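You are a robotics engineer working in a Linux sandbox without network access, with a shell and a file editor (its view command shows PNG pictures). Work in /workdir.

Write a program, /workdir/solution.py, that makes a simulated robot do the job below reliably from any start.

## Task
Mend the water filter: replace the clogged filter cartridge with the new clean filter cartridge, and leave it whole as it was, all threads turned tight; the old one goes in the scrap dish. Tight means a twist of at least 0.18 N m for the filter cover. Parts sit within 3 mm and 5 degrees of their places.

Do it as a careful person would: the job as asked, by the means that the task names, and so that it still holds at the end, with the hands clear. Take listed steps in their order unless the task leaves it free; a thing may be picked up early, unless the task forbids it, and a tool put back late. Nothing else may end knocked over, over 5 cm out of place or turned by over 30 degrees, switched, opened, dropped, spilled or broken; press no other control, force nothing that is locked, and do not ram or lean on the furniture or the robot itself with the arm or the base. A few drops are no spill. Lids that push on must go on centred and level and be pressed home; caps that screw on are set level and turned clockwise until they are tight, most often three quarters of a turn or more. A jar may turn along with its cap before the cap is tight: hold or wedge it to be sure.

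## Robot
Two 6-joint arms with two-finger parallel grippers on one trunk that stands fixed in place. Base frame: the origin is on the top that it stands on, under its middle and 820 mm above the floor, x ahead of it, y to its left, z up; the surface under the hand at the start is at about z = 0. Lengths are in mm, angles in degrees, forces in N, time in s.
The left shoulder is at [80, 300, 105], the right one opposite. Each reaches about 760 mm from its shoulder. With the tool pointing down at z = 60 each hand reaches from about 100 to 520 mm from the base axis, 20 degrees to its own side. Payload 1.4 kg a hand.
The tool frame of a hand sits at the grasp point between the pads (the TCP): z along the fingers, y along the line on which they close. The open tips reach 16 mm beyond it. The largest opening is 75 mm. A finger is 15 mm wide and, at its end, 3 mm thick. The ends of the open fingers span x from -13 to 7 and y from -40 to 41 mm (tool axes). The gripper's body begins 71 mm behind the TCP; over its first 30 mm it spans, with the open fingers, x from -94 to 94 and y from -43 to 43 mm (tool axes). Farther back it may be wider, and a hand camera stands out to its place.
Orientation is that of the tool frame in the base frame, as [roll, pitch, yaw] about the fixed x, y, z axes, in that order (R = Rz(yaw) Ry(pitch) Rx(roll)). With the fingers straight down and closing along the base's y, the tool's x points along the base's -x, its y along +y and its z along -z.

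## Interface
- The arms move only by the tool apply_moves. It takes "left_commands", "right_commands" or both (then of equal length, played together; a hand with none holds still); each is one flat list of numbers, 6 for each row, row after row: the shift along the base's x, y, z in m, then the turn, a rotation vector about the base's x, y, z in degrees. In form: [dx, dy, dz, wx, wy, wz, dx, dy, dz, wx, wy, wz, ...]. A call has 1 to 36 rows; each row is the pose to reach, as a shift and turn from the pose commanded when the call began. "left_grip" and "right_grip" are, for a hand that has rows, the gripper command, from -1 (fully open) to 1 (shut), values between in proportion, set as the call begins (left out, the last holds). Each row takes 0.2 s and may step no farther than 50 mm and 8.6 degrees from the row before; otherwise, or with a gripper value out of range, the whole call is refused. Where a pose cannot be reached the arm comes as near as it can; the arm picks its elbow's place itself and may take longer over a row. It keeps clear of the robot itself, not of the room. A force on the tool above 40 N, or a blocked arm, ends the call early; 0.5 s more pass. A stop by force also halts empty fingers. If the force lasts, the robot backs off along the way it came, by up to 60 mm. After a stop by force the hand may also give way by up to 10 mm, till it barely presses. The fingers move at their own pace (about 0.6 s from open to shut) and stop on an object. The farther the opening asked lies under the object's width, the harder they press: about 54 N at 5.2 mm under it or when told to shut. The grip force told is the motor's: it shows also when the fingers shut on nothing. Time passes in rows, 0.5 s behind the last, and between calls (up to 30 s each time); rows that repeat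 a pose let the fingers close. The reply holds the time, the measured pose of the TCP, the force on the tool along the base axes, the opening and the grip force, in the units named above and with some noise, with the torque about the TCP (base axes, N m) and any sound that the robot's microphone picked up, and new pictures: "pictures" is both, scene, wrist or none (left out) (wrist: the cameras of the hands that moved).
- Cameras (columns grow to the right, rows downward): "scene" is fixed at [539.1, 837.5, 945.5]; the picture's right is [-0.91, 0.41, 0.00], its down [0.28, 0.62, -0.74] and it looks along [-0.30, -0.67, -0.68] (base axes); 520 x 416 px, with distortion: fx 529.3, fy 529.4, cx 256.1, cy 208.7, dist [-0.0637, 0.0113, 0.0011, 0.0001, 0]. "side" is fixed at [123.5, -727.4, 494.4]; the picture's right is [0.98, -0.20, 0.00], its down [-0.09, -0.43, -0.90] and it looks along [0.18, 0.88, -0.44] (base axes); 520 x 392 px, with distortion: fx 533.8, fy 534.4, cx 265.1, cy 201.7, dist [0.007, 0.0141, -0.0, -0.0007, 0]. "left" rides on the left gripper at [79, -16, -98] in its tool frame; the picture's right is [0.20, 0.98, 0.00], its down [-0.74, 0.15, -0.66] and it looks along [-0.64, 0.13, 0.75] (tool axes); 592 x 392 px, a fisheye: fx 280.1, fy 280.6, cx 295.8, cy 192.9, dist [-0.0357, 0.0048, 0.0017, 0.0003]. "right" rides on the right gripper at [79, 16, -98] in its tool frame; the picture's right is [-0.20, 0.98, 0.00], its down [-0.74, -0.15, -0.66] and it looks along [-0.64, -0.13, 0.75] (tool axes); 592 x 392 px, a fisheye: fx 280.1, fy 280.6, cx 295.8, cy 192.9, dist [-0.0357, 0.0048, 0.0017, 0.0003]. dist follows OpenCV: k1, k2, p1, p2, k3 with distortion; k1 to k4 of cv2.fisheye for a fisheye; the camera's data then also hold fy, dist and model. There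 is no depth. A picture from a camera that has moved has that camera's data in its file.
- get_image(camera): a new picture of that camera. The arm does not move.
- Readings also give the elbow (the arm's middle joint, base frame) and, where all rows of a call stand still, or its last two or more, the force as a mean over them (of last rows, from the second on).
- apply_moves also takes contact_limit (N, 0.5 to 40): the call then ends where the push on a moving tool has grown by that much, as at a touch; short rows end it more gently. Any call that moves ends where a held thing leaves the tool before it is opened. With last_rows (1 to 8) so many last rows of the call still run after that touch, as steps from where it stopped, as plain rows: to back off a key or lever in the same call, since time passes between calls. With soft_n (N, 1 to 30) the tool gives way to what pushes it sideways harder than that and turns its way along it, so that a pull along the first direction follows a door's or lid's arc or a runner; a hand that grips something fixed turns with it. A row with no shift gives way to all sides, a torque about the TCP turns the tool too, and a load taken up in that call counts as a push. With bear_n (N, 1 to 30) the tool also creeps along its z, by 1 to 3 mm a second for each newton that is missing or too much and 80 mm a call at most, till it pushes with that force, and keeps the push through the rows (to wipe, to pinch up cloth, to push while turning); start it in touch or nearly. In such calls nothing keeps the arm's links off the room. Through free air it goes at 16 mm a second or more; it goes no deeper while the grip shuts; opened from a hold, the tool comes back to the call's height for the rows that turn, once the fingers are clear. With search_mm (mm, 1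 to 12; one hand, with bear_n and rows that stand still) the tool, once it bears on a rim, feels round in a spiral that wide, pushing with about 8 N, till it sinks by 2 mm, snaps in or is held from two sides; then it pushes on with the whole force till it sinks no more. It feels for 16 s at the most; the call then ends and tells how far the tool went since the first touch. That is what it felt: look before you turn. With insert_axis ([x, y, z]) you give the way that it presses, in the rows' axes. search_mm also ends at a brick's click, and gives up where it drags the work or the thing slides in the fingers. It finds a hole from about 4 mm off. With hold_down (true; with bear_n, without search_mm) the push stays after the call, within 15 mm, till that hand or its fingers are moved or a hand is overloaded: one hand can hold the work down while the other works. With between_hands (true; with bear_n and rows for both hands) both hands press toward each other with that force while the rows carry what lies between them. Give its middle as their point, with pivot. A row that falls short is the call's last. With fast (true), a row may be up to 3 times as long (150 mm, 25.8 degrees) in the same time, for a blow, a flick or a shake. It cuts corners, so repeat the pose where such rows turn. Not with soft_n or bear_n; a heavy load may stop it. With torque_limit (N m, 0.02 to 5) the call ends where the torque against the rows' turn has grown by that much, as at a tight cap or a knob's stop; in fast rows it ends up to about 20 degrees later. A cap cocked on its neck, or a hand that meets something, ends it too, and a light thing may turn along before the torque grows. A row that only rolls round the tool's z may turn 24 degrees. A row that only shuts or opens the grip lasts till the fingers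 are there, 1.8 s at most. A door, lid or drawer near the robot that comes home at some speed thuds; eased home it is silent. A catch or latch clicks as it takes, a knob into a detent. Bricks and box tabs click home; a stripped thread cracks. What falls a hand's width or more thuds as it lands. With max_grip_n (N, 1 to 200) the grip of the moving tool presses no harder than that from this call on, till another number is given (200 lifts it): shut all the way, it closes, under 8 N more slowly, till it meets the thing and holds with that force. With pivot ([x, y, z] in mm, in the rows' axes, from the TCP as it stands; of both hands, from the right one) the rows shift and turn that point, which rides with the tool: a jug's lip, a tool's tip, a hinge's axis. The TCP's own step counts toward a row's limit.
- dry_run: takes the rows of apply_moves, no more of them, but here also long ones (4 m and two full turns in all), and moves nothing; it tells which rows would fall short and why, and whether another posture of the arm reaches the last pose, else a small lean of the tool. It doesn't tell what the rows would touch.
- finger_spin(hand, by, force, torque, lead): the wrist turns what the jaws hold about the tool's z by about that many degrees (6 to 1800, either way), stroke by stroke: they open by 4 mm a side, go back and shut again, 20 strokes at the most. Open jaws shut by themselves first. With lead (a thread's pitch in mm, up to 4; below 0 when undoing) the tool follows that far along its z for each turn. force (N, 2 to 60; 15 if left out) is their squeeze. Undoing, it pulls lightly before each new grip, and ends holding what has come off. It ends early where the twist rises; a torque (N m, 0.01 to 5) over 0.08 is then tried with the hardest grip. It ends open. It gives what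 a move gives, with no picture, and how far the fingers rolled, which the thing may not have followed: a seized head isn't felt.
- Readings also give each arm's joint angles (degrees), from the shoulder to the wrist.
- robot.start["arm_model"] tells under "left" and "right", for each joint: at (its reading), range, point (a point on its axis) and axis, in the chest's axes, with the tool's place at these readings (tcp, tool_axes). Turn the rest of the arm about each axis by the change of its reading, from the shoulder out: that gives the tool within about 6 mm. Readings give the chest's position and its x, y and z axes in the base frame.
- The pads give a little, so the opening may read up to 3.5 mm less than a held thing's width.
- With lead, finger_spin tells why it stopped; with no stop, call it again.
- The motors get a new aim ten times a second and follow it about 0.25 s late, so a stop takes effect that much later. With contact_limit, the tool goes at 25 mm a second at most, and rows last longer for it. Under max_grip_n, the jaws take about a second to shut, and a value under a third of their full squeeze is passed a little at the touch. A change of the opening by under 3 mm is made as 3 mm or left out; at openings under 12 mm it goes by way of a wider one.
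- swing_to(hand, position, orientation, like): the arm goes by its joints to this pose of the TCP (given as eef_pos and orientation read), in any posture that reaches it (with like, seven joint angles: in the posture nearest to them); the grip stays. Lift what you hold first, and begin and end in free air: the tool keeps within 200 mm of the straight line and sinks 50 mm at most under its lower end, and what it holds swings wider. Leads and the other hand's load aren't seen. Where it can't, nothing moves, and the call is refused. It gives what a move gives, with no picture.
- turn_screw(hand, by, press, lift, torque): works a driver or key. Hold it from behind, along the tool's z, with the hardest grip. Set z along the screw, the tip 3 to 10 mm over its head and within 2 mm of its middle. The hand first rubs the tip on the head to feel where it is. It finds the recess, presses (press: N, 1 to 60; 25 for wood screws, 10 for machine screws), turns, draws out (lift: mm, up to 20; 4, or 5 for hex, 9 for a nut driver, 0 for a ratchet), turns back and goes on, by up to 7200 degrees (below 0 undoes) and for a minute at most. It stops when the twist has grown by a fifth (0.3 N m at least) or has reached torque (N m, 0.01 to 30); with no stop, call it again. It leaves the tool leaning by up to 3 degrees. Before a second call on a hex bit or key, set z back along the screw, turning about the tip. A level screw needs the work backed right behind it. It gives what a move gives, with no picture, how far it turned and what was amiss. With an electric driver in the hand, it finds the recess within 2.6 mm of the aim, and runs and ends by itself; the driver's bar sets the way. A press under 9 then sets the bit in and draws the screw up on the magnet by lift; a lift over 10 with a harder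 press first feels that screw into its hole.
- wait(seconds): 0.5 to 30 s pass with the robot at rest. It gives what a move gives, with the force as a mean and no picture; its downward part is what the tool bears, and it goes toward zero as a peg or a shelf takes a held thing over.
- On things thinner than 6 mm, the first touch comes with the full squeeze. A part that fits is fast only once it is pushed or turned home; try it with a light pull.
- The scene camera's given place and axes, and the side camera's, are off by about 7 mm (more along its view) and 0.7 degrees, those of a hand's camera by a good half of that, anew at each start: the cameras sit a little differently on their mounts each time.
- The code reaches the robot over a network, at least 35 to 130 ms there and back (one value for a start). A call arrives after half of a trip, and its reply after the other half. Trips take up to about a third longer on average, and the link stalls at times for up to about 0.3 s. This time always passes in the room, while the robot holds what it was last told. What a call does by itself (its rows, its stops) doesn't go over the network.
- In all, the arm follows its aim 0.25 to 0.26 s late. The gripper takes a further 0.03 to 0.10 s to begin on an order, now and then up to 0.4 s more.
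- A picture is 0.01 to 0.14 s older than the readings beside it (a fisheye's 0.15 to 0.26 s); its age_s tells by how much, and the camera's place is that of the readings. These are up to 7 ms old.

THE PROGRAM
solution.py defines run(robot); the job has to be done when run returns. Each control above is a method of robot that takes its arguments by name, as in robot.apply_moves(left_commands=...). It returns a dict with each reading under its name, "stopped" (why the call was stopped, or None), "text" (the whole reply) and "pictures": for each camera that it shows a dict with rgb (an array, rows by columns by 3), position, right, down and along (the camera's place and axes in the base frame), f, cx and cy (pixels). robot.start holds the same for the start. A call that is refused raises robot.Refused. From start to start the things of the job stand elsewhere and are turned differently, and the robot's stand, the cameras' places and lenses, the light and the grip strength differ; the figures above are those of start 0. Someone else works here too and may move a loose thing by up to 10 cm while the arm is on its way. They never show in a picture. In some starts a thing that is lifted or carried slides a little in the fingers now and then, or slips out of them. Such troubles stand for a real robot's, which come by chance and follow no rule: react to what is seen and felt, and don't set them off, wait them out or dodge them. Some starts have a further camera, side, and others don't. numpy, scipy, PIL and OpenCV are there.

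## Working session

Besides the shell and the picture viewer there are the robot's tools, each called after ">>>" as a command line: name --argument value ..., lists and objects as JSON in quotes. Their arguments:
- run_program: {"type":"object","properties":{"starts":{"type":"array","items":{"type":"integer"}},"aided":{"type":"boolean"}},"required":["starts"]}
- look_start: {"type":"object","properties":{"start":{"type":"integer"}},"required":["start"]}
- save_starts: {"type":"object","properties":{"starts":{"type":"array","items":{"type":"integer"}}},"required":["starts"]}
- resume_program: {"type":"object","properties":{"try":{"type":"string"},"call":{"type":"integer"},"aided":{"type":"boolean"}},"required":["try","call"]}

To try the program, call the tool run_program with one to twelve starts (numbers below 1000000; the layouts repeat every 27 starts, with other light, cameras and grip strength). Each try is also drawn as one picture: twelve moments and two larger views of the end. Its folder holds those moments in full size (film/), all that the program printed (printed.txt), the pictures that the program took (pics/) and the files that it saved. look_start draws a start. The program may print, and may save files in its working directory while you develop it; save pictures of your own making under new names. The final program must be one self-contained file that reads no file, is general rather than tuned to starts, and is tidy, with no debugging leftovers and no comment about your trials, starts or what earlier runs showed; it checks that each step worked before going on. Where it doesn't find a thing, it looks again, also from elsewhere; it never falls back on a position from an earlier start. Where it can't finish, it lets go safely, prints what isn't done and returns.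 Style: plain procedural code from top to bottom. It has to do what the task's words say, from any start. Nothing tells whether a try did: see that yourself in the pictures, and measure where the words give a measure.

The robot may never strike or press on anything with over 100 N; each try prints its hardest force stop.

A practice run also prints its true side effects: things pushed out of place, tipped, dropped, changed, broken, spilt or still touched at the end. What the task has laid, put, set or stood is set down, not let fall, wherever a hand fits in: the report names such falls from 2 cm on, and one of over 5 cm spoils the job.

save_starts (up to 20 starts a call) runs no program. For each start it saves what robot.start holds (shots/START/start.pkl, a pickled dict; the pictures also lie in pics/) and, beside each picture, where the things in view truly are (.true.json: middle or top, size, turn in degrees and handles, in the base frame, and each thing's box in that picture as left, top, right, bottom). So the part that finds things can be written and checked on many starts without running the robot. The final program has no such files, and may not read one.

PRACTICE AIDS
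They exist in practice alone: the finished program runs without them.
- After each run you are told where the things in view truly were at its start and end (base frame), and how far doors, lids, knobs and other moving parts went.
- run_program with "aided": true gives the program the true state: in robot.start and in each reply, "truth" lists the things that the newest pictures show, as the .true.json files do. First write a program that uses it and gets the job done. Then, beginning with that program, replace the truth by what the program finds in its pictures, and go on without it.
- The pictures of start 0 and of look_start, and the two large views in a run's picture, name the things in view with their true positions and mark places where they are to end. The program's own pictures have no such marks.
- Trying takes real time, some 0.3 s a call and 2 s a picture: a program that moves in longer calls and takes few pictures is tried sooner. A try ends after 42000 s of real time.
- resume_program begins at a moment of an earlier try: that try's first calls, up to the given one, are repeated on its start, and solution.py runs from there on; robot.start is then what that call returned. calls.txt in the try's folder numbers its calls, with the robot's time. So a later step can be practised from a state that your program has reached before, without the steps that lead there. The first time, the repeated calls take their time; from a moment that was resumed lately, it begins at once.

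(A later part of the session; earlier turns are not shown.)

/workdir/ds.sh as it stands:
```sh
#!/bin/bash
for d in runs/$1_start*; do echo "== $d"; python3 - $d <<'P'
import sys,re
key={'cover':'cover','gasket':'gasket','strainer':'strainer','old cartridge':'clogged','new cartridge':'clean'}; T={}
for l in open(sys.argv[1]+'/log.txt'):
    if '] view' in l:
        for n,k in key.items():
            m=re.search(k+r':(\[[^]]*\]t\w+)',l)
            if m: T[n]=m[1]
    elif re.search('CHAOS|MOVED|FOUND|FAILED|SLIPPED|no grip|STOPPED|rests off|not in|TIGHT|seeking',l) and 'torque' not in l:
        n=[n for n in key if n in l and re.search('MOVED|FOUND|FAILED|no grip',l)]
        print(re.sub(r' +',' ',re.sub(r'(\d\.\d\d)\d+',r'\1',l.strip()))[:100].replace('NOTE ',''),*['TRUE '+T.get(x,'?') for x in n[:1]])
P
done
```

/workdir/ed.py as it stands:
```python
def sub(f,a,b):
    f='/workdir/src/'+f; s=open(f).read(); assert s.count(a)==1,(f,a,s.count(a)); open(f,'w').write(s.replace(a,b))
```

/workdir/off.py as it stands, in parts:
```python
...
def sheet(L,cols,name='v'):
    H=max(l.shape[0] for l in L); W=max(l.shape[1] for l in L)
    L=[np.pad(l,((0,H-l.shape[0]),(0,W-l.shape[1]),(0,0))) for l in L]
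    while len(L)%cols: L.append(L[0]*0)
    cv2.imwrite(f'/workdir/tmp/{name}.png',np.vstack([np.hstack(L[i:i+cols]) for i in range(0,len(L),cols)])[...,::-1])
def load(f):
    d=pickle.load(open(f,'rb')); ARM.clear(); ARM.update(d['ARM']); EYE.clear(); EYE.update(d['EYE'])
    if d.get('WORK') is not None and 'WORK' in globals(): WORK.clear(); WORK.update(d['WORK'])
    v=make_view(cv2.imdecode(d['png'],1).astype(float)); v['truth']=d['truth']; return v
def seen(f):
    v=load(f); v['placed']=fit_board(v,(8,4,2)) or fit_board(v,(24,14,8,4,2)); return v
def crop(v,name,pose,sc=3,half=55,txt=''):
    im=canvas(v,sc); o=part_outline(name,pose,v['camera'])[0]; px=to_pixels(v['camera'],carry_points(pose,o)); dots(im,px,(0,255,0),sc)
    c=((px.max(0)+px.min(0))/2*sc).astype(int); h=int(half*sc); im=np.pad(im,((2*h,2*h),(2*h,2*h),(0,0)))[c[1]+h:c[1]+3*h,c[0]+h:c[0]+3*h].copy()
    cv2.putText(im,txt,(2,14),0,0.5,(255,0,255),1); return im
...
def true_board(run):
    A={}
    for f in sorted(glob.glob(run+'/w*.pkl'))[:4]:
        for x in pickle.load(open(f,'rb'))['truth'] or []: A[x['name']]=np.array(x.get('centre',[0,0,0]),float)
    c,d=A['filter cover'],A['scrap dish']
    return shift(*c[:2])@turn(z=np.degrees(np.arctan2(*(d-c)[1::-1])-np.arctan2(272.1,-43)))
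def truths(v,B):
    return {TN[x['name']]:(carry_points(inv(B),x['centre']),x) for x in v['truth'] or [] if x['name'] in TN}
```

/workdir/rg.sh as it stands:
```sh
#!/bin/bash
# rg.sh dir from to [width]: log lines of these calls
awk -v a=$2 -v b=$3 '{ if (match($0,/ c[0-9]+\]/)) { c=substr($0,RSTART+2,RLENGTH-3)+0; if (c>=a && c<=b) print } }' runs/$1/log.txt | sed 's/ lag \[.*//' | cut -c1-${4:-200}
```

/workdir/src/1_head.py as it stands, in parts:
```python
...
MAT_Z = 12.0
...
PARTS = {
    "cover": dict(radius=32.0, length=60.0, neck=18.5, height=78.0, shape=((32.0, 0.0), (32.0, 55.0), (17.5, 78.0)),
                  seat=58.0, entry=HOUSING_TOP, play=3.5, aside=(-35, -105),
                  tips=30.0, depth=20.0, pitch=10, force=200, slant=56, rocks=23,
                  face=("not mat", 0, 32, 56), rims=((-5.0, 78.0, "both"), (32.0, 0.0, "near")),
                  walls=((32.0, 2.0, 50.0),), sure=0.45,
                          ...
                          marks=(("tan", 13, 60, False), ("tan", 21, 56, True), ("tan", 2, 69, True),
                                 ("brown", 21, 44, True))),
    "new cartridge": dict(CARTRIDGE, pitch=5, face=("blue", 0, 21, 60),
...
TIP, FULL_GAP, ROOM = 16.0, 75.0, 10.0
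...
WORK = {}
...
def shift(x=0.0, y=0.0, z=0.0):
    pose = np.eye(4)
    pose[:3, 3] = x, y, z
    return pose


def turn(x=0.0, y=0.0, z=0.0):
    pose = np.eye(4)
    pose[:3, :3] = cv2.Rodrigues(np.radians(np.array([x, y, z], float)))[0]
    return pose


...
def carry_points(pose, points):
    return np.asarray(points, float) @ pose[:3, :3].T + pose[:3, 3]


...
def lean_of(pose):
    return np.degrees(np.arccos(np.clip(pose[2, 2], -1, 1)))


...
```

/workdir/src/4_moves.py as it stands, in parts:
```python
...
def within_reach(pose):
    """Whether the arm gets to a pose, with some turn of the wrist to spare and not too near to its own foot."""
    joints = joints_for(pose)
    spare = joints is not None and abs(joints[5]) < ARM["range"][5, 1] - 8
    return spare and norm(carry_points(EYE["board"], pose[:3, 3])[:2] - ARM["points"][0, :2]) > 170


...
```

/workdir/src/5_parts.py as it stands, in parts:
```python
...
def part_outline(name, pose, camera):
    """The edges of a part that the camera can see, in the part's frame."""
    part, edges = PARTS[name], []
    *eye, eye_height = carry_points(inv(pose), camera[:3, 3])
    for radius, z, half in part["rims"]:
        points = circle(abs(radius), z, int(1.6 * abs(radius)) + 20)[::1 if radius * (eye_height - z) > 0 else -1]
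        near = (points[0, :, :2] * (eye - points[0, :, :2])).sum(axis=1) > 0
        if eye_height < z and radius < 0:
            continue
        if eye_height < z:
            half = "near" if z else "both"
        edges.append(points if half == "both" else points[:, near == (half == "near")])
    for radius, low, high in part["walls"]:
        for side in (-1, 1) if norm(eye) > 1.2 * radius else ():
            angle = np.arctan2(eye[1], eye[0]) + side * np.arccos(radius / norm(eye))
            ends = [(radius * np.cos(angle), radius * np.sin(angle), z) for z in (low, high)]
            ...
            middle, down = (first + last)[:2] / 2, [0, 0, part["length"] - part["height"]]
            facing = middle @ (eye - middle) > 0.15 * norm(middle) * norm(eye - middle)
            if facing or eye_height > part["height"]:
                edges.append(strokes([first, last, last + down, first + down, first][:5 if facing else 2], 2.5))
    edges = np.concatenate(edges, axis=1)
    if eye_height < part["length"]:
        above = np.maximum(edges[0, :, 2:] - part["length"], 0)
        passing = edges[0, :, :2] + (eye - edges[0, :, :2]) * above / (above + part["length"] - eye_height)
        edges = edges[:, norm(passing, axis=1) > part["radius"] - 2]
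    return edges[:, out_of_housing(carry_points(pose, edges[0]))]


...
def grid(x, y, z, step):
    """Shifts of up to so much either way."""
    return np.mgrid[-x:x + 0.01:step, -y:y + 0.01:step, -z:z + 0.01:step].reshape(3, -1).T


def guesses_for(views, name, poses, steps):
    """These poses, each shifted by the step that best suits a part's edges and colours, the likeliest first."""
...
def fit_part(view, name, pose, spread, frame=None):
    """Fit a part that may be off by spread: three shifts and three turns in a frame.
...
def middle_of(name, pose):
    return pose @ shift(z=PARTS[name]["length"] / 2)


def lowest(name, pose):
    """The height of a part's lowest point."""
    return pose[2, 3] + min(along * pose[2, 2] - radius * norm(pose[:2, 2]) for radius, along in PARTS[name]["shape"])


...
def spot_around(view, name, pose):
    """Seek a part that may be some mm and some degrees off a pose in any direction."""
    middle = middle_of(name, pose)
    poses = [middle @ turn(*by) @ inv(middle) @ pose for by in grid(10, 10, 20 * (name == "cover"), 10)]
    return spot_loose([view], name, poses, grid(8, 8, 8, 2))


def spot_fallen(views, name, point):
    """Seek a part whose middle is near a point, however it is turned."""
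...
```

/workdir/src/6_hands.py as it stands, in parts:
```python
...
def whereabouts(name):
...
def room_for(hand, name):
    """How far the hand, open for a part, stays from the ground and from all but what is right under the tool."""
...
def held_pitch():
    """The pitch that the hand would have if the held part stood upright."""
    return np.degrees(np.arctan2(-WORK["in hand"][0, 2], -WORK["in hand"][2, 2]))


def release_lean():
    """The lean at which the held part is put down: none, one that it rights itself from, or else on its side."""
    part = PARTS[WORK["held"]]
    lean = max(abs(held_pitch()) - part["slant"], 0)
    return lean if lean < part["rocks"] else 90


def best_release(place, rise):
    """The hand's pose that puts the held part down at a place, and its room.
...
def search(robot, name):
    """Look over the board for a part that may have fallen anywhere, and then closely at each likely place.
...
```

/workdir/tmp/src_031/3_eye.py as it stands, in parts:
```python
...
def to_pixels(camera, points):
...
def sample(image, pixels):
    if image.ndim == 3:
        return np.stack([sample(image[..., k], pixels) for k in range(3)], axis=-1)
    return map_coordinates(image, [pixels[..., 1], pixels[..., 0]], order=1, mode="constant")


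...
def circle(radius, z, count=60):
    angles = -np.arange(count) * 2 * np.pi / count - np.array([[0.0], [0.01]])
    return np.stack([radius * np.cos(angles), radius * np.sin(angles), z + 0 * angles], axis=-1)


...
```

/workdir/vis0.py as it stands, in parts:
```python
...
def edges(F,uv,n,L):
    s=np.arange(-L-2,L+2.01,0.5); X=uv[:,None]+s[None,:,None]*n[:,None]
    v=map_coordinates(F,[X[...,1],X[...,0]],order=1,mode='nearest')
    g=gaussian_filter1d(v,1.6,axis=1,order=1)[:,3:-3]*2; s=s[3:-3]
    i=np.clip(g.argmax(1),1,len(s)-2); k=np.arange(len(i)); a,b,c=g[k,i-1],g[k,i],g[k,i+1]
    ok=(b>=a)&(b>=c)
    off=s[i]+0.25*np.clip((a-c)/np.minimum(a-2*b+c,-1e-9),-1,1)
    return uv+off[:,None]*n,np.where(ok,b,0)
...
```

View /workdir/start0/pics/000_scene.png

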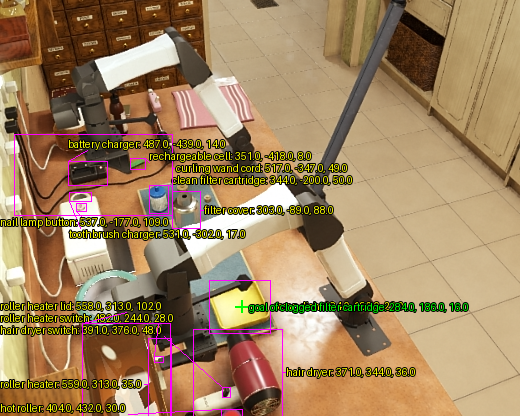

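```bash
cd /workdir && ./rg.sh 033_start42 192 212 260; ./rg.sh 033_start42 750 772 230; cat t28.py; cat t30.py
```

```text
[419 c193]   follow 12 free d [ -5.  -7.   8.  -7. -10. -59.] e [ 0.01  0.05  0.17 -0.04  0.17  0.24] mm [-0.  -0.4 -1.1]
[419 c194] view 39 by look_from tool [-32.7 -31.4 169. ] gap 75.0 clean:[370, -144, 50]t0 mesh strainer:[314, -39, 95]t0 gasket:[314, -39, 102]t0 cover:[122, 120, 35]t123 clogged:[314, -39, 68]t0 housing:[315, -39, 38]t0 scrap dish:[257, 230, 22]t0
[419 c194] NOTE seeking cover [ 0.  0. 91.] -0.14 [-14. -12.  76.] 127
[449 c196]   follow 21 free d [ 36.  31. -43.   6. -10. -57.] e [ 0.   -0.16  1.08 -0.55  0.09 -0.17] mm [ 0.3 -0.4 -3.6]
[449 c197] view 40 by look_from tool [-167.3  216.8  166.4] gap 75.0 clean:[370, -144, 50]t0 cover:[122, 120, 35]t123 scrap dish:[257, 230, 22]t0 housing:[315, -39, 38]t0
[449 c197] BOARD False (np.int64(11), 56)
[449 c198] TXT apply_moves right hand out of reach, approached as far as the arm can: row 5 (row 5: the arm would meet the other arm; short by 11.0 mm and 3.0 degrees)
[452 c199]   follow 24 free d [  8.   1.  -3.   2.  20. 118.] e [  -6.59   -0.29    1.94   -2.36  -18.12 -106.9 ] mm [72.3 -7.8 -7.1]
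[452 c200] view 41 by look_from tool [-174.2  217.   164.1] gap 75.0 clean:[370, -144, 50]t0 cover:[122, 120, 35]t123 scrap dish:[257, 230, 22]t0 housing:[315, -39, 38]t0
[452 c200] BOARD False (np.int64(23), 67)
[452 c201] TXT apply_moves right hand out of reach, approached as far as the arm can: row 1 (row 1: the arm would meet the other arm; short by 10.0 mm and 3.0 degrees)
[454 c202]   follow 11 free d [ 3. -1. -1.  2.  8. 48.] e [ -2.81   0.55   1.12  -2.3   -7.98 -48.2 ] mm [34.8 18.1 -5.1]
[454 c203] view 42 by look_from tool [-174.2  217.   164.1] gap 75.0 clean:[370, -144, 50]t0 cover:[122, 120, 35]t123 scrap dish:[257, 230, 22]t0 housing:[315, -39, 38]t0
[454 c203] BOARD False (np.int64(23), 67)
[454 c203] NOTE seeking cover [-203.  245.   44.] -1.0 [-214.  237.   43.] 58
[483 c205]   follow 8 free d [ -1. -19.  26.   4.  -3. -10.] e [ 0.3  -1.11 -0.32 -0.12  0.22  0.96] mm [-1.8 -0.4  8.4]
[483 c206] view 43 by look_from tool [-189.9  109.7  178. ] gap 75.0 clean:[370, -144, 50]t0 cover:[122, 120, 35]t123 scrap dish:[257, 230, 22]t0 housing:[315, -39, 38]t0
[483 c206] BOARD True (np.int64(44), 93)
[483 c207] TXT apply_moves right hand out of reach, approached as far as the arm can: row 17 (row 17: the arm would meet the robot's body; short by 4.0 mm and 6.0 degrees)
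[488 c208]   follow 24 free d [ 10.   2.  -1.   1.  20. 116.] e [ -2.     4.17  -8.66   3.19  -3.32 -28.34] mm [17.9  1.6 11. ]
[488 c209] view 44 by look_from tool [-247.9  120.7  181.8] gap 75.0 clean:[370, -144, 50]t0 mesh strainer:[314, -39, 95]t0 gasket:[314, -39, 102]t0 cover:[122, 120, 35]t123 clogged:[314, -39, 68]t0 scrap dish:[257, 230, 22]t0
[491 c211]   follow 7 free d [ -3. -12.  19. -12.  -7. -30.] e [ 0.39 -1.13  1.21 -0.38  0.82  0.95] mm [-0.8 -3.7  0.9]
[491 c212] view 45 by look_from tool [-230.6   88.7  170.9] gap 75.0 clean:[370, -144, 50]t0 mesh strainer:[314, -39, 95]t0 gasket:[314, -39, 102]t0 cover:[122, 120, 35]t123 clogged:[314, -39, 68]t0 scrap dish:[257, 230, 22]t0 housing:[315, -39, 38]t0
[491 c212] NOTE seeking cover [-224.  137.   44.] -1.0 [-186.  157.   44.] 50
[1529 c750] view 169 by look_from tool [-177.   146.5  162.1] gap 75.0 clean:[362, -161, 50]t0 mesh strainer:[431, -21, 5]t0 cover:[122, 120, 35]t123 clogged:[313, -39, 68]t0 scrap dish:[257, 230, 22]t0 housing:[314, -39, 38]t0
[1529 c750] NOTE seeking strainer [-164.  188.   21.] -0.26 [-173.  169.   40.] 42
[1543 c752]   follow 13 free d [ -1.  -4.   5.   5.  -9. -58.] e [ 0.28  0.83  0.52  0.21 -0.41 -0.11] mm [-3.2 -0.8 -7.8]
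[1543 c753] view 170 by look_from tool [-174.3  122.6  162.5] gap 75.0 clean:[362, -161, 50]t0 cover:[122, 120, 35]t123 scrap dish:[257, 230, 22]t0 housing:[314, -39, 38]t0
[1543 c753] BOARD True (np.int64(47), 95)
[1550 c755]   follow 24 free d [  9.   0.  -2.   1.  21. 117.] e [ 0.19 -0.85  2.73 -2.78 -0.66  0.09] mm [-3.3  2.8 -5.7]
[1550 c756] view 171 by look_from tool [-251.1  139.   164. ] gap 75.0 clean:[362, -161, 50]t0 mesh strainer:[431, -21, 5]t0 cover:[122, 120, 35]t123 clogged:[313, -39, 68]t0 scrap dish:[257, 230, 22]t0
[1550 c757] TXT apply_moves right hand out of reach, approached as far as the arm can: row 4 (row 4: the arm would meet the robot's body; short by 5.0 mm and 6.0 degrees)
[1552 c758]   follow 12 free d [ -5.  -7.   9.  -7.  -9. -58.] e [ 3.68  5.57 -5.25  3.28  6.94 49.73] mm [-36.1  27.3 -10.7]
[1552 c759] view 172 by look_from tool [-246.8  136.3  158.3] gap 75.0 clean:[362, -161, 50]t0 mesh strainer:[431, -21, 5]t0 cover:[122, 120, 35]t123 clogged:[313, -39, 68]t0 scrap dish:[257, 230, 22]t0 housing:[314, -39, 38]t0
[1552 c759] NOTE seeking strainer [-206.  152.   21.] -0.13 [-191.  180.   37.] 45
[1552 c759] FAILED strainer Trouble('the strainer is not to be found') Traceback (most recent call last):
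[1566 c763]   follow 5 free d [0. 0. 0. 0. 0. 0.] e [0. 0. 0. 0. 0. 0.] mm [0. 0. 0.]
[1566 c764] TXT apply_moves right hand out of reach, approached as far as the arm can: row 1 (row 1: the arm would meet the robot's body; short by 13.0 mm and 2.0 degrees)
[1568 c765]   follow 30 free d [-87. -45.  38.   2. -10. -62.] e [ 86.83  45.23 -37.93  -2.03   9.62  61.74] mm [-200.   387.   -34.4]
[1568 c766] TXT apply_moves right hand out of reach, approached as far as the arm can: row 1 (row 1: the arm would meet the robot's body; short by 11.0 mm and 2.0 degrees)
[1570 c767]   follow 21 free d [-43. -28.  42. -40.  -7. -51.] e [ 43.03  28.42 -42.24  39.8    7.44  51.32] mm [-261.2  129.6   11.2]
[1570 c768] TXT apply_moves right hand out of reach, approached as far as the arm can: row 1 (row 1: the arm would meet the robot's body; short by 11.0 mm and 2.0 degrees)
[1572 c769]   follow 21 free d [-43. -28.  46. -43.  -7. -51.] e [ 42.98  28.35 -45.79  43.42   7.42  51.28] mm [-261.1  129.3   27. ]
[1574 c772] view 173 by find_part tool [-248.1  136.5  158.9] gap 56.1 clean:[362, -161, 50]t0 mesh strainer:[431, -21, 5]t0 cover:[122, 120, 35]t123 clogged:[313, -39, 68]t0 scrap dish:[257, 230, 22]t0 housing:[314, -39, 38]t0
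[1574 c772] spot old cartridge -> [-2.2  1.1 30.6]r[ 0. -0. -0.]
from off import *
L=[]
for n in sys.argv[1:]:
    if 'start' in n: run=n; continue
    v=load(f'runs/{run}/w{int(n):03d}.pkl'); im=canvas(v,1)[:310]; cv2.putText(im,n,(4,16),0,0.6,(255,0,255),2); L.append(im)
sheet(L,3 if len(L)>4 else 2)
from t29 import *
L=[]
for run,k in (('031_start2703',0),('030_start40',0),('030_start40',-1)):
    run='runs/'+run; R,l=rounds(run)[k]; name=sought(run,l); B=true_board(run); T={}
    views=[seen(f'{run}/w{R[st]:03d}.pkl') for st in STATIONS]; WORK['before']=[WORK['before'][s] for s in STATIONS]
    for v in views: T.update(truths(v,B))
    print(name,T[name][0],np.array(changed_places(views,name))[:,:2].round().tolist())
    for k in (0,1,3):
        v=views[k]; im=canvas(v,1)[:310].astype(float); c=changes_in(v,WORK['before'][k],name)[:310]+0.3; im=im*0.5; im[...,1]+=120*c; L.append(im.astype(np.uint8))
sheet(L,3)
```

```bash
cd /workdir && cat > t31.py <<'P'
# offline: all "seeking" triples of some runs
from off import *
import re
def triples(run):
    V=[];R=[]
    for l in open(run+'/log.txt'):
        m=re.search(r'\] view (\d+)',l)
        if m: V.append(int(m[1]))
        m=re.search(r'c(\d+)\] NOTE seeking ([a-z ]+) \[([^]]*)\]',l)
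        if m: R.append((int(m[1]),m[2],np.array(m[3].split(),float),V[-3:]))
    return R
if __name__=='__main__':
    run='runs/'+sys.argv[1]; B=true_board(run); L=[]
    for c,name,pt,vs in triples(run):
        if str(c) not in sys.argv[2:]: continue
        views=[seen(f'{run}/w{n:03d}.pkl') for n in vs]; T={}
        for v in views: T.update(truths(v,B))
        t=time.time(); pose,m=spot_fallen(views,name,pt)
        print(c,name,pt,vs,'merit',round(m,2),'mid',middle_of(name,pose)[:3,3],'lean',round(lean_of(pose)),'low',round(lowest(name,pose),1),'true',T.get(name,[None])[0],[v['placed'] for v in views],[tuple(map(int,v['share'])) for v in views],round(time.time()-t))
        for v in views:
            p,mm=fit_part(v,name,pose,[4,4,4,8,8,8*(name=='cover')],middle_of(name,pose)); L.append(crop(v,name,pose,3,50,f'{mm:.2f} {v["debug"][0]:.2f} {v["debug"][1]:.2f}'))
    sheet(L,3)
P
python3 t31.py 033_start42 176 221
```

```text
176 cover [-191.  194.   44.] [31, 32, 33] merit -1.0 mid [-184.21  174.     39.34] lean 114 low 0.0 true [-183.59  168.64   35.  ] [True, True, True] [(43, 89), (228, 339), (131, 180)] 18
221 cover [-143.  170.   44.] [46, 47, 48] merit -1.0 mid [-161.97  181.41   39.2 ] lean 113 low 0.0 true [-183.59  168.64   35.  ] [True, True, True] [(78, 124), (241, 337), (126, 212)] 22
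```

View /workdir/tmp/v.png

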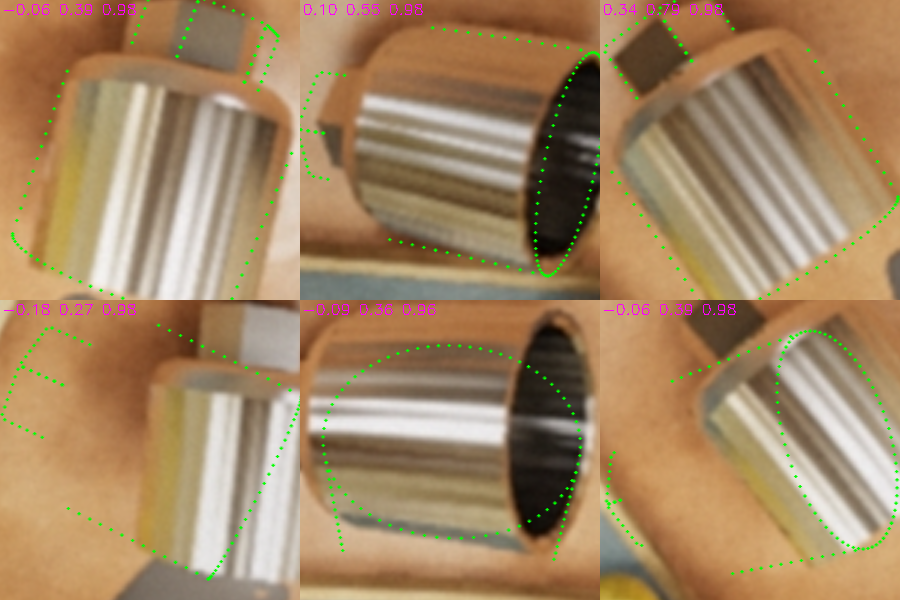

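```bash
cd /workdir && cat > t32.py <<'P'
from t31 import *
run='runs/033_start42'; B=true_board(run); name='cover'
views=[seen(f'{run}/w{n:03d}.pkl') for n in (31,32,33)]
c=truths(views[0],B)[name][0]
poses=[shift(*c)@turn(z=h)@turn(y=123)@turn(z=s)@shift(z=-39) for h in range(0,360,5) for s in (0,30)]
g=guesses_for(views,name,poses,grid(6,6,0,1))[0]
def hd(p): return round(np.degrees(np.arctan2(p[1,2],p[0,2])))
print(middle_of(name,g)[:3,3],hd(g))
L=[]
for v in views:
    p,mm=fit_part(v,name,g,[2,2,0,2,2,4],middle_of(name,g)); L.append(crop(v,name,g,3,50,f'{mm:.2f} {v["debug"][0]:.2f} {v["debug"][1]:.2f}'))
point=(-191,194,44); part, poses = PARTS[name], []
for lean in range(0, 181 if part["neck"] else 91, 10):
    for heading in np.linspace(0, 360, int(35 * np.sin(np.radians(lean))) + 1, endpoint=False):
        for spin in (0, 30) if name == "cover" else (0,):
            poses.append(shift(*point) @ turn(z=heading) @ turn(y=lean) @ turn(z=spin) @ shift(z=-part["length"] / 2))
guesses = [pose for view in views for pose in guesses_for([view], name, poses, grid(24, 24, 0, 2))[:20]]
G=guesses_for(views,name,guesses,grid(10,10,16,2))
for p in G[:12]: print(middle_of(name,p)[:3,3],round(lean_of(p)),hd(p),round(lowest(name,p)))
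for v in views: L.append(crop(v,name,G[0],3,50))
sheet(L,3)
P
python3 t32.py
```

```text
[-187.17  175.73   39.9 ] -70
[-187.  176.   38.] 120 -70 -2
[-181.  176.   32.] 30 -100 -10
[-181.  176.   36.] 40 -94 -8
[-185.  174.   34.] 140 -63 -14
[-181.  180.   34.] 30 -100 -8
[-179.  182.   28.] 40 -110 -16
[-179.  182.   28.] 40 -110 -16
[-181.  176.   30.] 140 -47 -18
[-183.  174.   32.] 140 -47 -16
[-181.  180.   28.] 110 -76 -11
[-183.  180.   30.] 30 -120 -12
[-193.  182.   36.] 30 -40 -6
```

View /workdir/tmp/v.png

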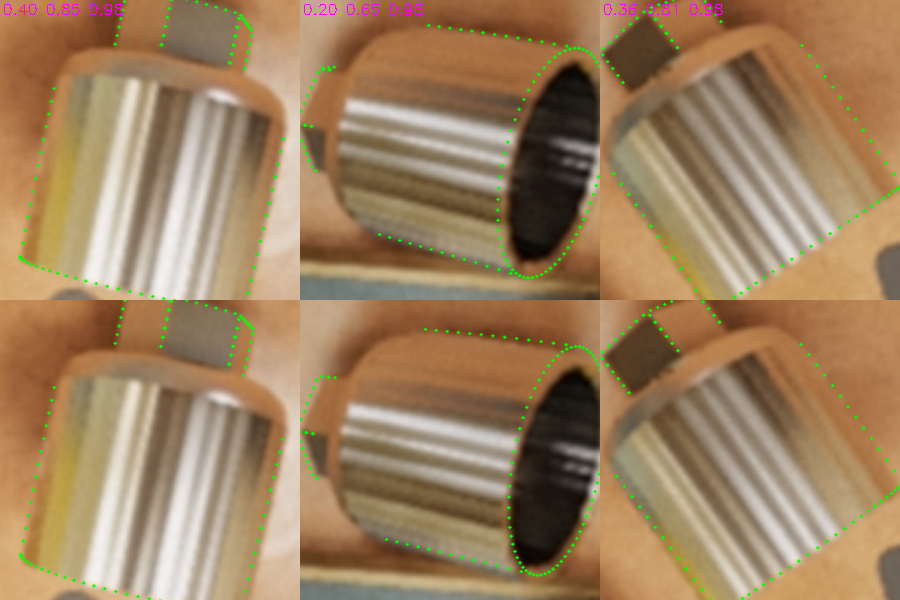

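```bash
cd /workdir && cp -r src tmp/src_033 2>/dev/null; python3 - <<'P'
from ed import sub
sub('1_head.py','''rims=((-5.0, 78.0, "both"), (32.0, 0.0, "near")),''','''rims=((-5.0, 78.0, "both"), (32.0, 0.0, "near"), (-28.8, 0.0, "both")),''')
sub('5_parts.py','''        if eye_height < z and radius < 0:''','''        if radius < 0 and (eye_height < z) == (z > 0):''')
P
cat > t33.py <<'P'
from t31 import *
# inner radius
run='runs/033_start42'; name='cover'
v=seen(f'{run}/w032.pkl')
g=shift(-187.17,175.73,39.9)@turn(z=-70)@turn(y=123)@shift(z=-30)
for r in (27,27.5,28,28.5,29,29.5,30):
    PARTS[name]['rims']=((-5.0, 78.0, "both"), (32.0, 0.0, "near"), (-r, 0.0, "both"))
    print(r,round(fit_part(v,name,g,[2,2,2,4,4,8],middle_of(name,g))[1],2))
P
python3 t33.py; python3 t31.py 033_start42 176; ./ds.sh 033 | sed -n '/start43/,$p' | cut -c1-130
```

```text
27 0.12
27.5 0.12
28 0.12
28.5 0.12
29 0.12
29.5 0.12
30 0.1
176 cover [-191.  194.   44.] [31, 32, 33] merit -1.0 mid [-184.21  174.     39.34] lean 114 low 0.0 true [-183.59  168.64   35.  ] [True, True, True] [(43, 89), (228, 339), (131, 180)] 20
== runs/033_start43
[267 c138] CHAOS drop cover [ 4.83 165.61 41.01] 37.76
[333 c178] seeking cover [-131. 200. 44.] -1.0 [-111. 185. 52.] 122
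[372 c187] seeking cover [-131. 146. 44.] 0.29 [-130. 166. 48.] 179
[372 c187] FOUND cover [-130.34 166. 78.21] 179 TRUE [194, 82, 39]t180
[466 c228] seeking cover [-131. 200. 44.] -1.0 [-126. 164. 49.] 175
[504 c237] seeking cover [-131. 146. 44.] 0.26 [-128. 159. 49.] 176
[589 c278] seeking cover [-131. 203. 44.] -0.04 [-113. 197. 40.] 121
[628 c287] seeking cover [-131. 149. 44.] 0.31 [-130. 164. 49.] 177
[714 c326] seeking cover [-131. 203. 44.] -0.03 [-120. 196. 41.] 124
[757 c335] seeking cover [-131. 149. 44.] 0.24 [-130. 165. 48.] 179
[844 c383] MOVED cover astray [-54.7 137.21 43.99] 89 TRUE [301, 29, 44]t90
[887 c411] FAILED cover Trouble('there is no room for the cover') "solution.py", line 1517, in run TRUE [305, 28, 160]t86
find_part(robot,name); say('FOUND',name,WORK['at'][name][:3,3],round(lean_of(WORK['at'][name]))); tr
[947 c438] CHAOS drop new cartridge [ 26.4 -92.22 67.89] 43.73
[1005 c476] seeking new cartridge [157. 131. 33.] -1.69 [141. 121. 33.] 120
[1037 c485] seeking new cartridge [115. 125. 33.] -1.0 [131. 122. 41.] 147
[1066 c494] seeking new cartridge [ 0. 0. 77.] -1.21 [-4. 4. 69.] 162
[1094 c503] seeking new cartridge [ -20. -115. 33.] 0.34 [ -19. -114. 33.] 89
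[1094 c503] FOUND new cartridge [ 8.42 -101.14 33. ] 89 TRUE [269, -208, 33]t90
[1152 c535] MOVED new cartridge mat [ 48.47 -125.63 12. ] 1 TRUE [341, -224, 50]t0
[1182 c556] CHAOS drop new cartridge [ 64.49 -120.3 68.01] 43.28
[1242 c594] seeking new cartridge [157. 131. 33.] -1.7 [141. 122. 33.] 120
[1272 c603] seeking new cartridge [115. 128. 33.] -1.0 [115. 131. 33.] 120
[1300 c612] seeking new cartridge [ 0. 0. 77.] -1.07 [-3. 5. 65.] 162
[1327 c621] seeking new cartridge [ -5. -97. 33.] 0.3 [ 19. -104. 33.] 90
[1327 c621] FOUND new cartridge [ 46.9 -114.18 33. ] 90 TRUE [307, -195, 33]t90
[1383 c653] MOVED new cartridge mat [ 40.42 -114.36 12. ] 1 TRUE [335, -213, 50]t0
[1411 c674] CHAOS drop gasket [ -5.65 1.51 131.94] 0.62
[1414 c678] FOUND gasket [ -6.94 0.97 102.21] 0 TRUE [300, -93, 103]t44
[1494 c729] no grip gasket 6.2 [-0.67 -0.29 1.06] TRUE [300, -93, 103]t44
[1549 c772] MOVED gasket mat [-75.55 56.44 12. ] 0 TRUE [237, -30, 15]t0
[1593 c801] CHAOS drop gasket [ -4.68 45.87 103.44] 18.39
[1598 c807] FOUND gasket [-4.73 71.02 12. ] 0 TRUE [310, -23, 15]t180
[1598 c807] FAILED gasket Trouble('the gasket is out of reach') Traceback (most recent call last): TRUE [310, -23, 15]t180
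find_part(robot,name); say('FOUND',name,WORK['at'][name][:3,3],round(lean_of(WORK['at'][name]))); tr
[1635 c833] CHAOS drop strainer [-41.82 52.29 102.67] 0.84
[1640 c839] FOUND strainer [-40.52 51.27 19.77] 22 TRUE [271, -38, 24]t22
[1687 c873] MOVED strainer mat [ 53.14 190.43 12. ] 0 TRUE [380, 89, 17]t0
[1726 c901] CHAOS drop strainer [ -3.07 9.23 129.24] 17.54
[1763 c928] FOUND strainer [-16.23 83.18 12. ] 0 TRUE [297, -13, 21]t168
[1763 c928] FAILED strainer Trouble('the strainer is out of reach') Traceback (most recent call last TRUE [297, -13, 21]t168
find_part(robot,name); say('FOUND',name,WORK['at'][name][:3,3],round(lean_of(WORK['at'][name]))); tr
[1805 c957] CHAOS drop old cartridge [ -78.89 -146.87 49.94] 47.68
[1863 c995] seeking old cartridge [157. 131. 33.] -1.0 [150. 102. 37.] 39
[1895 c1004] seeking old cartridge [-41. -94. 33.] 0.07 [ -52. -108. 34.] 91
[1926 c1013] seeking old cartridge [ 0. 0. 77.] -0.11 [ 5. 8. 52.] 33
[1952 c1022] seeking old cartridge [115. 125. 33.] -1.0 [131. 90. 37.] 35
[1982 c1031] seeking old cartridge [142. 92. 33.] -1.0 [114. 89. 38.] 140
[2010 c1040] seeking old cartridge [100. 86. 33.] -1.0 [114. 95. 35.] 128
[2010 c1040] FOUND old cartridge [ -68.63 -133.01 34.36] 91 TRUE [249, -189, 33]t90
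[2045 c1057] FAILED old cartridge Trouble('there is no room for the old cartridge') n.py", line 1517 TRUE [249, -189, 132]t88
find_part(robot,name); say('FOUND',name,WORK['at'][name][:3,3],round(lean_of(WORK['at'][name]))); tr
```

```bash
cd /workdir && python3 - <<'P'
from ed import sub
sub('5_parts.py','''        edges = edges[:, norm(passing, axis=1) > part["radius"] - 2]''','''        edges = edges[:, (norm(passing, axis=1) > part["radius"] - 2) | (edges[0, :, 2] == 0)]''')
P
python3 t33.py; python3 t31.py 033_start42 176;  python3 t31.py 033_start43 187 1004
```

```text
27 0.08
27.5 0.09
28 0.08
28.5 0.09
29 0.11
29.5 0.13
30 0.16
176 cover [-191.  194.   44.] [31, 32, 33] merit 0.28 mid [-186.63  176.19   40.4 ] lean 122 low 0.0 true [-183.59  168.64   35.  ] [True, True, True] [(43, 89), (228, 339), (131, 180)] 26
187 cover [-131.  146.   44.] [34, 35, 36] merit 0.25 mid [-130.51  164.94   48.32] lean 179 low 0.0 true [-130.56  162.71   39.  ] [True, True, True] [(89, 122), (215, 331), (123, 226)] 23
1004 old cartridge [-41. -94.  33.] [205, 206, 207] merit 0.07 mid [ -51.86 -108.14   33.68] lean 91 low 12.0 true [ -46.28 -100.66   33.  ] [True, True, True] [(225, 323), (215, 249), (213, 303)] 13
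```

View /workdir/tmp/v.png

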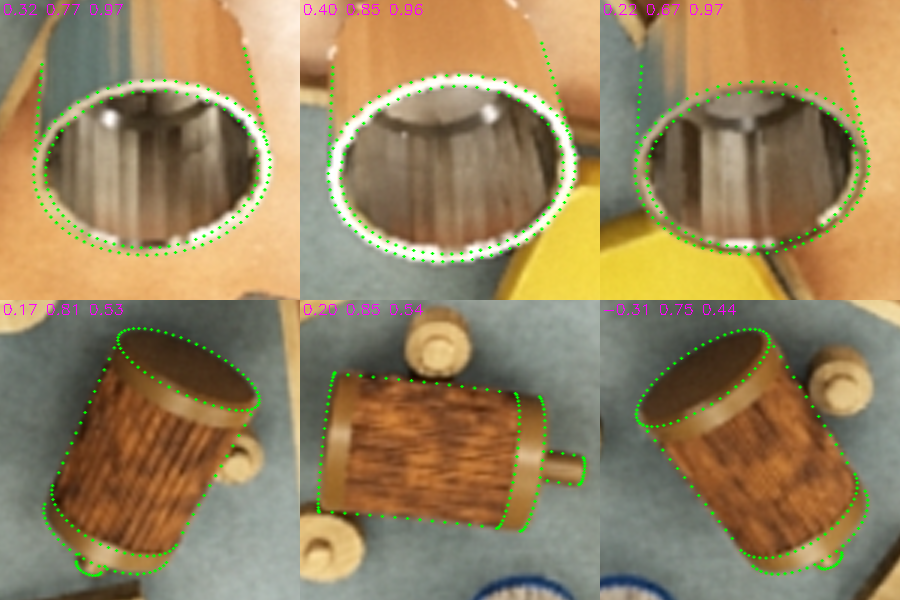

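```bash
cd /workdir && cat > t34.py <<'P'
from t31 import *
run='runs/033_start43'; name='old cartridge'
views=[seen(f'{run}/w{n:03d}.pkl') for n in (205,206,207)]
pose,m=spot_fallen(views,name,(-41,-94,33))
for v in views:
    eye=carry_points(inv(pose),v['camera'][:3,3])
    for colour,radius,z,on_wall in PARTS[name]['marks']:
        points=circle(radius,z,32)[0]; normals=points*[1,1,0]/radius if on_wall else [0,0,1]
        points=carry_points(pose,points[(normals*(eye-points)).sum(axis=1)>0.25*norm(eye-points,axis=1)])
        if len(points):
            px=to_pixels(v['camera'],points); l=np.log(sample(v['rgb'],px)); print(colour,z,sample(v[colour],px).mean().round(2),'light',np.percentile(l[:,1],[10,50,90]),'red',np.percentile(l[:,0]-l[:,1],[10,50,90]),'blue',np.percentile(l[:,2]-l[:,1],[10,50,90]))
    for p in ((-130,-100,0),(30,35,22),(120,-100,0)):
        l=np.log(sample(v['rgb'],to_pixels(v['camera'],[p]))+1e-9)[0]; print('  wood',l[1].round(2),(l[0]-l[1]).round(2),(l[2]-l[1]).round(2))
P
python3 t34.py; ./rg.sh 033_start43 188 200 200 | grep -v follow
```

```text
tan 56 0.92 light [-0.83 -0.27 -0.1 ] red [0.22 0.32 0.4 ] blue [-0.53 -0.44 -0.23]
tan 69 0.87 light [-0.14 -0.03  0.03] red [0.2  0.23 0.27] blue [-0.34 -0.27 -0.23]
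brown 44 0.46 light [-1.12 -0.65 -0.48] red [0.47 0.53 0.59] blue [-0.63 -0.51 -0.43]
  wood -0.04 0.35 -0.41
  wood -1.79 0.49 -0.52
  wood -0.04 0.35 -0.42
tan 56 0.96 light [-0.9  -0.41 -0.1 ] red [0.26 0.39 0.42] blue [-0.64 -0.5  -0.29]
tan 69 1.0 light [-0.45 -0.24 -0.19] red [0.28 0.31 0.33] blue [-0.4  -0.35 -0.3 ]
brown 44 0.31 light [-0.81 -0.62 -0.46] red [0.47 0.52 0.56] blue [-0.55 -0.51 -0.39]
  wood 0.01 0.35 -0.43
  wood -0.55 0.24 -0.24
  wood 0.08 0.3 -0.38
tan 56 0.94 light [-0.48 -0.31  0.05] red [0.22 0.33 0.37] blue [-0.59 -0.5  -0.24]
tan 69 0.97 light [-0.12 -0.02  0.06] red [0.22 0.25 0.3 ] blue [-0.45 -0.34 -0.26]
brown 44 0.22 light [-0.81 -0.54 -0.44] red [0.49 0.52 0.54] blue [-0.6  -0.5  -0.39]
  wood 0.04 0.34 -0.4
  wood -0.59 0.25 -0.27
  wood -0.25 -0.41 0.39
[407 c194] view 37 by find_part tool [-125.6  164.   107.2] gap 75.0 clean:[344, -207, 50]t0 mesh strainer:[307, -94, 95]t0 gasket:[307, -94, 102]t0 cover:[194, 82, 39]t180 clogged:[307, -94, 68]t0 sc
[407 c194] BOARD True (np.int64(28), 73)
[407 c194] spot cover -> None
[417 c199] view 38 by look_from tool [-120.8  162.6  167.1] gap 75.0 clean:[344, -207, 50]t0 mesh strainer:[307, -94, 95]t0 gasket:[307, -94, 102]t0 cover:[194, 82, 39]t180 clogged:[307, -94, 68]t0 sc
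[417 c199] spot cover -> None
```

```bash
cd /workdir && python3 - <<'P'
from ed import sub
sub('1_head.py','''("brown", 21, 44, True))),''','''("tan", 21, 44, True), ("dark", 21, 44, True))),''')
sub('1_head.py','(-28.8, 0.0','(-29.0, 0.0')
P
cat > t35.py <<'P'
from off import *
import re
L=[]
for run in sys.argv[1:]:
  run='runs/'+run; B=true_board(run); last=None
  for l in open(run+'/log.txt'):
    m=re.search(r'\] view (\d+)',l)
    if m: last=int(m[1])
    m=re.search(r'\] spot ([a-z ]+) ->',l)
    if m:
        name=m[1]; d=pickle.load(open(f'{run}/w{last:03d}.pkl','rb')); WORK.clear(); WORK.update(d['WORK'])
        if whereabouts(name)!='astray' or lean_of(WORK['at'][name])<5: continue
        v=seen(f'{run}/w{last:03d}.pkl'); p,mm=spot_around(v,name,WORK['at'][name]); T=truths(v,B).get(name)
        print(last,name,round(mm,2),(p@shift(z=PARTS[name]['height']/2))[:3,3].round(),round(lean_of(p)),'true',T and T[0].round(),T and T[1]['tilt'],v['placed'],v['share'][0])
        L.append(crop(v,name,p,1.5,75,f'{last} {mm:.2f}'))
sheet(L,5)
P
python3 t35.py 033_start43; cat t9.py t19.py
```

```text
37 cover -2.6 [-127.  158.   42.] 169 true [-131.  163.   39.] 180 True 28
38 cover 0.19 [-128.  165.   40.] 177 true [-131.  163.   39.] 180 True 87
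51 cover -0.08 [-125.  169.   47.] 163 true [-131.  163.   39.] 180 True 78
52 cover 0.16 [-131.  162.   40.] 177 true [-131.  163.   39.] 180 True 104
65 cover 0.08 [-131.  160.   40.] 178 true [-131.  163.   39.] 180 True 60
66 cover 0.19 [-131.  162.   40.] 178 true [-131.  163.   39.] 180 True 101
79 cover 0.03 [-132.  160.   40.] 177 true [-131.  163.   39.] 180 True 68
88 cover 0.25 [-19. 122.  45.] 89 true [-18. 122.  44.] 90 True 200
89 cover 0.29 [-18. 123.  45.] 88 true [-18. 122.  44.] 90 True 165
117 new cartridge 0.23 [ -26. -118.   34.] 89 true [ -24. -117.   33.] 90 True 188
146 new cartridge 0.25 [  11. -101.   33.] 90 true [  12. -100.   33.] 90 True 99
157 gasket 0.24 [ -7.   2. 102.] 41 true [ -6.   0. 103.] 44 True 176
158 gasket 0.27 [ -7.   1. 104.] 41 true [ -6.   0. 103.] 44 True 209
159 gasket 0.33 [ -7.   1. 105.] 40 true [ -6.   0. 103.] 44 True 239
160 gasket 0.22 [ -2.  -6. 104.] 42 true [ -1.  -6. 103.] 46 True 207
174 strainer 0.19 [-41.  53.  24.] 21 true [-41.  52.  24.] 22 True 114
220 old cartridge 0.17 [ -47. -101.   33.] 89 true [ -46. -101.   33.] 90 True 154
from off import *
from multiprocessing import Pool
def one(run):
    out=[]
    if "start23" in run: return out
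    B=true_board(run)
    F=sorted(glob.glob(run+'/w*.pkl'))
    for f in F[1:4]+F[13:56:2]:
        v=seen(f); T=truths(v,B); WORK.setdefault('dish',np.array([-43,272.]))
        for n in PARTS:
            if n==WORK['held']: continue
            p,m=spot_standing(v,n,(MAT_Z,BLOCK[2],DISH_FLOOR))
            t=T.get(n); low=t is not None and t[1]['foot_top_z'][0]<20
            if low:
                P=shift(*t[0][:2],t[1]['foot_top_z'][0]); vis=sample(v['open'],to_pixels(v['camera'],carry_points(P,part_outline(n,P,v['camera'])[0]))).mean(); d=norm(t[0]-v['camera'][:3,3])
            if p is not None and not (low and norm(p[:2,3]-t[0][:2])<8): out.append(('FALSE',n,f[9:],p[:3,3],round(m,2),t and t[0]))
            elif low and vis>0.9 and d<280:
                if p is None: q=spot_at(v,n,P); out.append(('MISS',n,f[9:],round(d),round(q[1],2),np.array(v['debug'])))
                else: out.append(('hit',n,m))
            if t is not None and not low and n in WORK['at'] and max(WORK['at'][k][2,3] for k in WORK['at'] if k!=WORK['held'])==WORK['at'][n][2,3] and WORK['at']['cover'][2,3]<20 and not WORK['held'] and norm(tool_now()[:2,3])<15:
                out.append(('axis',n,spot_at(v,n,WORK['at'][n],2)[1]))
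    return out
R=sum(Pool(2).map(one,sorted(glob.glob('runs/031_start*'))),[])
for r in R:
    if r[0] in('FALSE','MISS'): print(*r)
for k in ('hit','axis'):
  for n in PARTS:
    m=[r[2] for r in R if r[0]==k and r[1]==n]
    if m: print(k,n,len(m),np.percentile(m,[0,10,50]))
from off import *
import off
from multiprocessing import Pool
import re
def one(run):
    out=[]
    for n in re.findall(r'view (\d+) by check_hold',open(run+'/log.txt').read()):
        f=f'{run}/w{int(n):03d}.pkl'; v=seen(f)
        off.look=lambda r:v
        L=[]; off.say=lambda *a:L.append(a)
        t=time.time(); check_hold(None); t=time.time()-t
        tilt=[x.get('tilt') for x in v['truth'] if TN.get(x['name'])==WORK['held']]
        out.append((f[5:],WORK['held'],L,tilt,round(lean_of(held_pose()),1),t,v['share']))
    return out
R=sum(Pool(2).map(one,sorted(glob.glob('runs/02[23]_start*'))),[])
for f,n,L,tilt,lean,t,sh in R:
    if len(L)>1 or L[0][3]<0 or (tilt and tilt[0] is not None and abs(tilt[0]-lean)>4): print(f,n,L[-1][2:] if len(L)>1 else ('low',L[0][3],L[0][5]),'true',tilt,'fit',lean)
print(len(R),np.mean([r[5] for r in R]),np.percentile([r[6][0]/r[6][1] for r in R],[0,5,50]))
```

View /workdir/tmp/v.png

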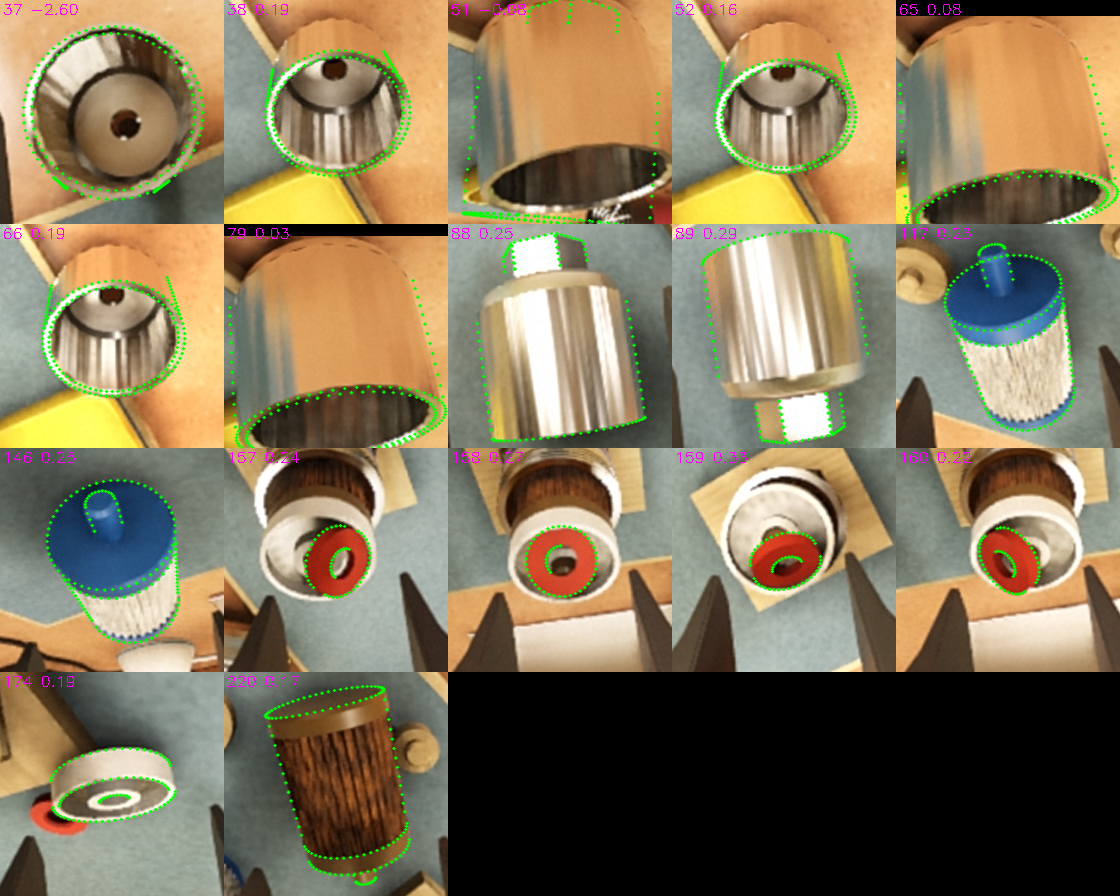

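```bash
cd /workdir && ./rg.sh 033_start43 384 412 130 | grep -v follow; ./rg.sh 033_start43 1041 1058 130 | grep -v follow; cat > t36.py <<'P'
from off import *
import off
for n in sys.argv[1:]:
    v=seen(f'runs/033_start43/w{int(n):03d}.pkl'); name=WORK['held']; print(name,'pitch',held_pitch(),'lean',release_lean(), 'hand in part',inv(WORK['in hand'])[:3,3])
    def bh(hands,name,rise):
        H=list(hands); print([(round(room_for(h,name)),int(within_reach(h)),int(within_reach(shift(z=rise)@h))) for h in H]); h=H[0]; print('tips',carry_points(h,[(x,0,TIP) for x in (-5,7)])[:,2],'body',carry_points(h,[(x,y,-71) for x in (-94,100) for y in (-43,43)])[:,2]); return None,0
    off.best_hand=bh
    best_release((20,140,MAT_Z),25)
P
```

```text
[864 c393] view 89 by find_part tool [-13.  119.2 104.1] gap 75.0 clean:[344, -207, 50]t0 mesh strainer:[307, -94, 95]t0 gasket:[3
[864 c393] spot cover -> [-53.7 137.8  44. ]r[-11.  91. -48.]
[872 c397]    trim [-1.59 -2.13 -0.34] [False  True False] [ 0.    0.   -0.15]
[874 c399]    trim [ 1.14 -0.01 -0.72] [False False False] [ 0.    0.09 -0.15]
[877 c402] view 90 by note_grip tool [-11.1 119.6  49.6] gap 62.7 clean:[344, -207, 50]t0 mesh strainer:[307, -94, 95]t0 gasket:[3
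[877 c402] gripped cover 62.7 [33.78 -0.42 31.44] 0.21
[881 c405] view 91 by check_hold tool [ -9.  118.6 158.5] gap 62.7 clean:[344, -207, 50]t0 mesh strainer:[307, -94, 95]t0 gasket:[
[881 c405] hold cover [34.14 -0.36 32.4 ] 0.43 [34.18 -0.35 32.5 ] 0.49 0.2
[884 c408] view 92 by check_hold tool [ -8.3 117.6 162.4] gap 62.7 clean:[344, -207, 50]t0 mesh strainer:[307, -94, 95]t0 gasket:[
[884 c408] hold cover [34.11 -0.38 32.53] 0.46 [34.13 -0.35 32.51] 0.46 0.1
[887 c411] view 93 by check_hold tool [ -8.1 117.6 166.5] gap 62.7 clean:[344, -207, 50]t0 mesh strainer:[307, -94, 95]t0 gasket:[
[887 c411] hold cover [34.04 -0.4  32.62] 0.42 [34.1  -0.37 32.58] 0.43 0.2
[887 c411] FAILED cover Trouble('there is no room for the cover') "solution.py", line 1517, in run
[887 c412] TXT apply_moves heard: thud
[2033 c1047] view 220 by find_part tool [-42.5 -91.9  83.1] gap 56.0 clean:[335, -213, 50]t0 cover:[442, 12, 32]t90 clogged:[249, 
[2033 c1047] spot old cartridge -> [ -68.5 -133.    33. ]r[-43.  82.  45.]
[2040 c1051]    trim [-0.81 -0.1   1.64] [False False False] [-0.5   0.22  0.02]
[2042 c1054] view 221 by note_grip tool [-40.4 -93.2  41.7] gap 40.6 clean:[335, -213, 50]t0 cover:[442, 12, 32]t90 clogged:[249, 
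[2042 c1054] gripped old cartridge 40.6 [48.12  0.06 13.37] -0.02
[2045 c1057] view 222 by check_hold tool [-37.6 -94.7 140.7] gap 40.6 clean:[335, -213, 50]t0 cover:[442, 12, 32]t90 clogged:[249,
[2045 c1057] hold old cartridge [47.94  0.01 13.73] 0.08 [47.44  0.15 12.05] 0.2 2.9
[2045 c1057] FAILED old cartridge Trouble('there is no room for the old cartridge') n.py", line 1517, in run
[2045 c1058] TXT apply_moves heard: thud
```

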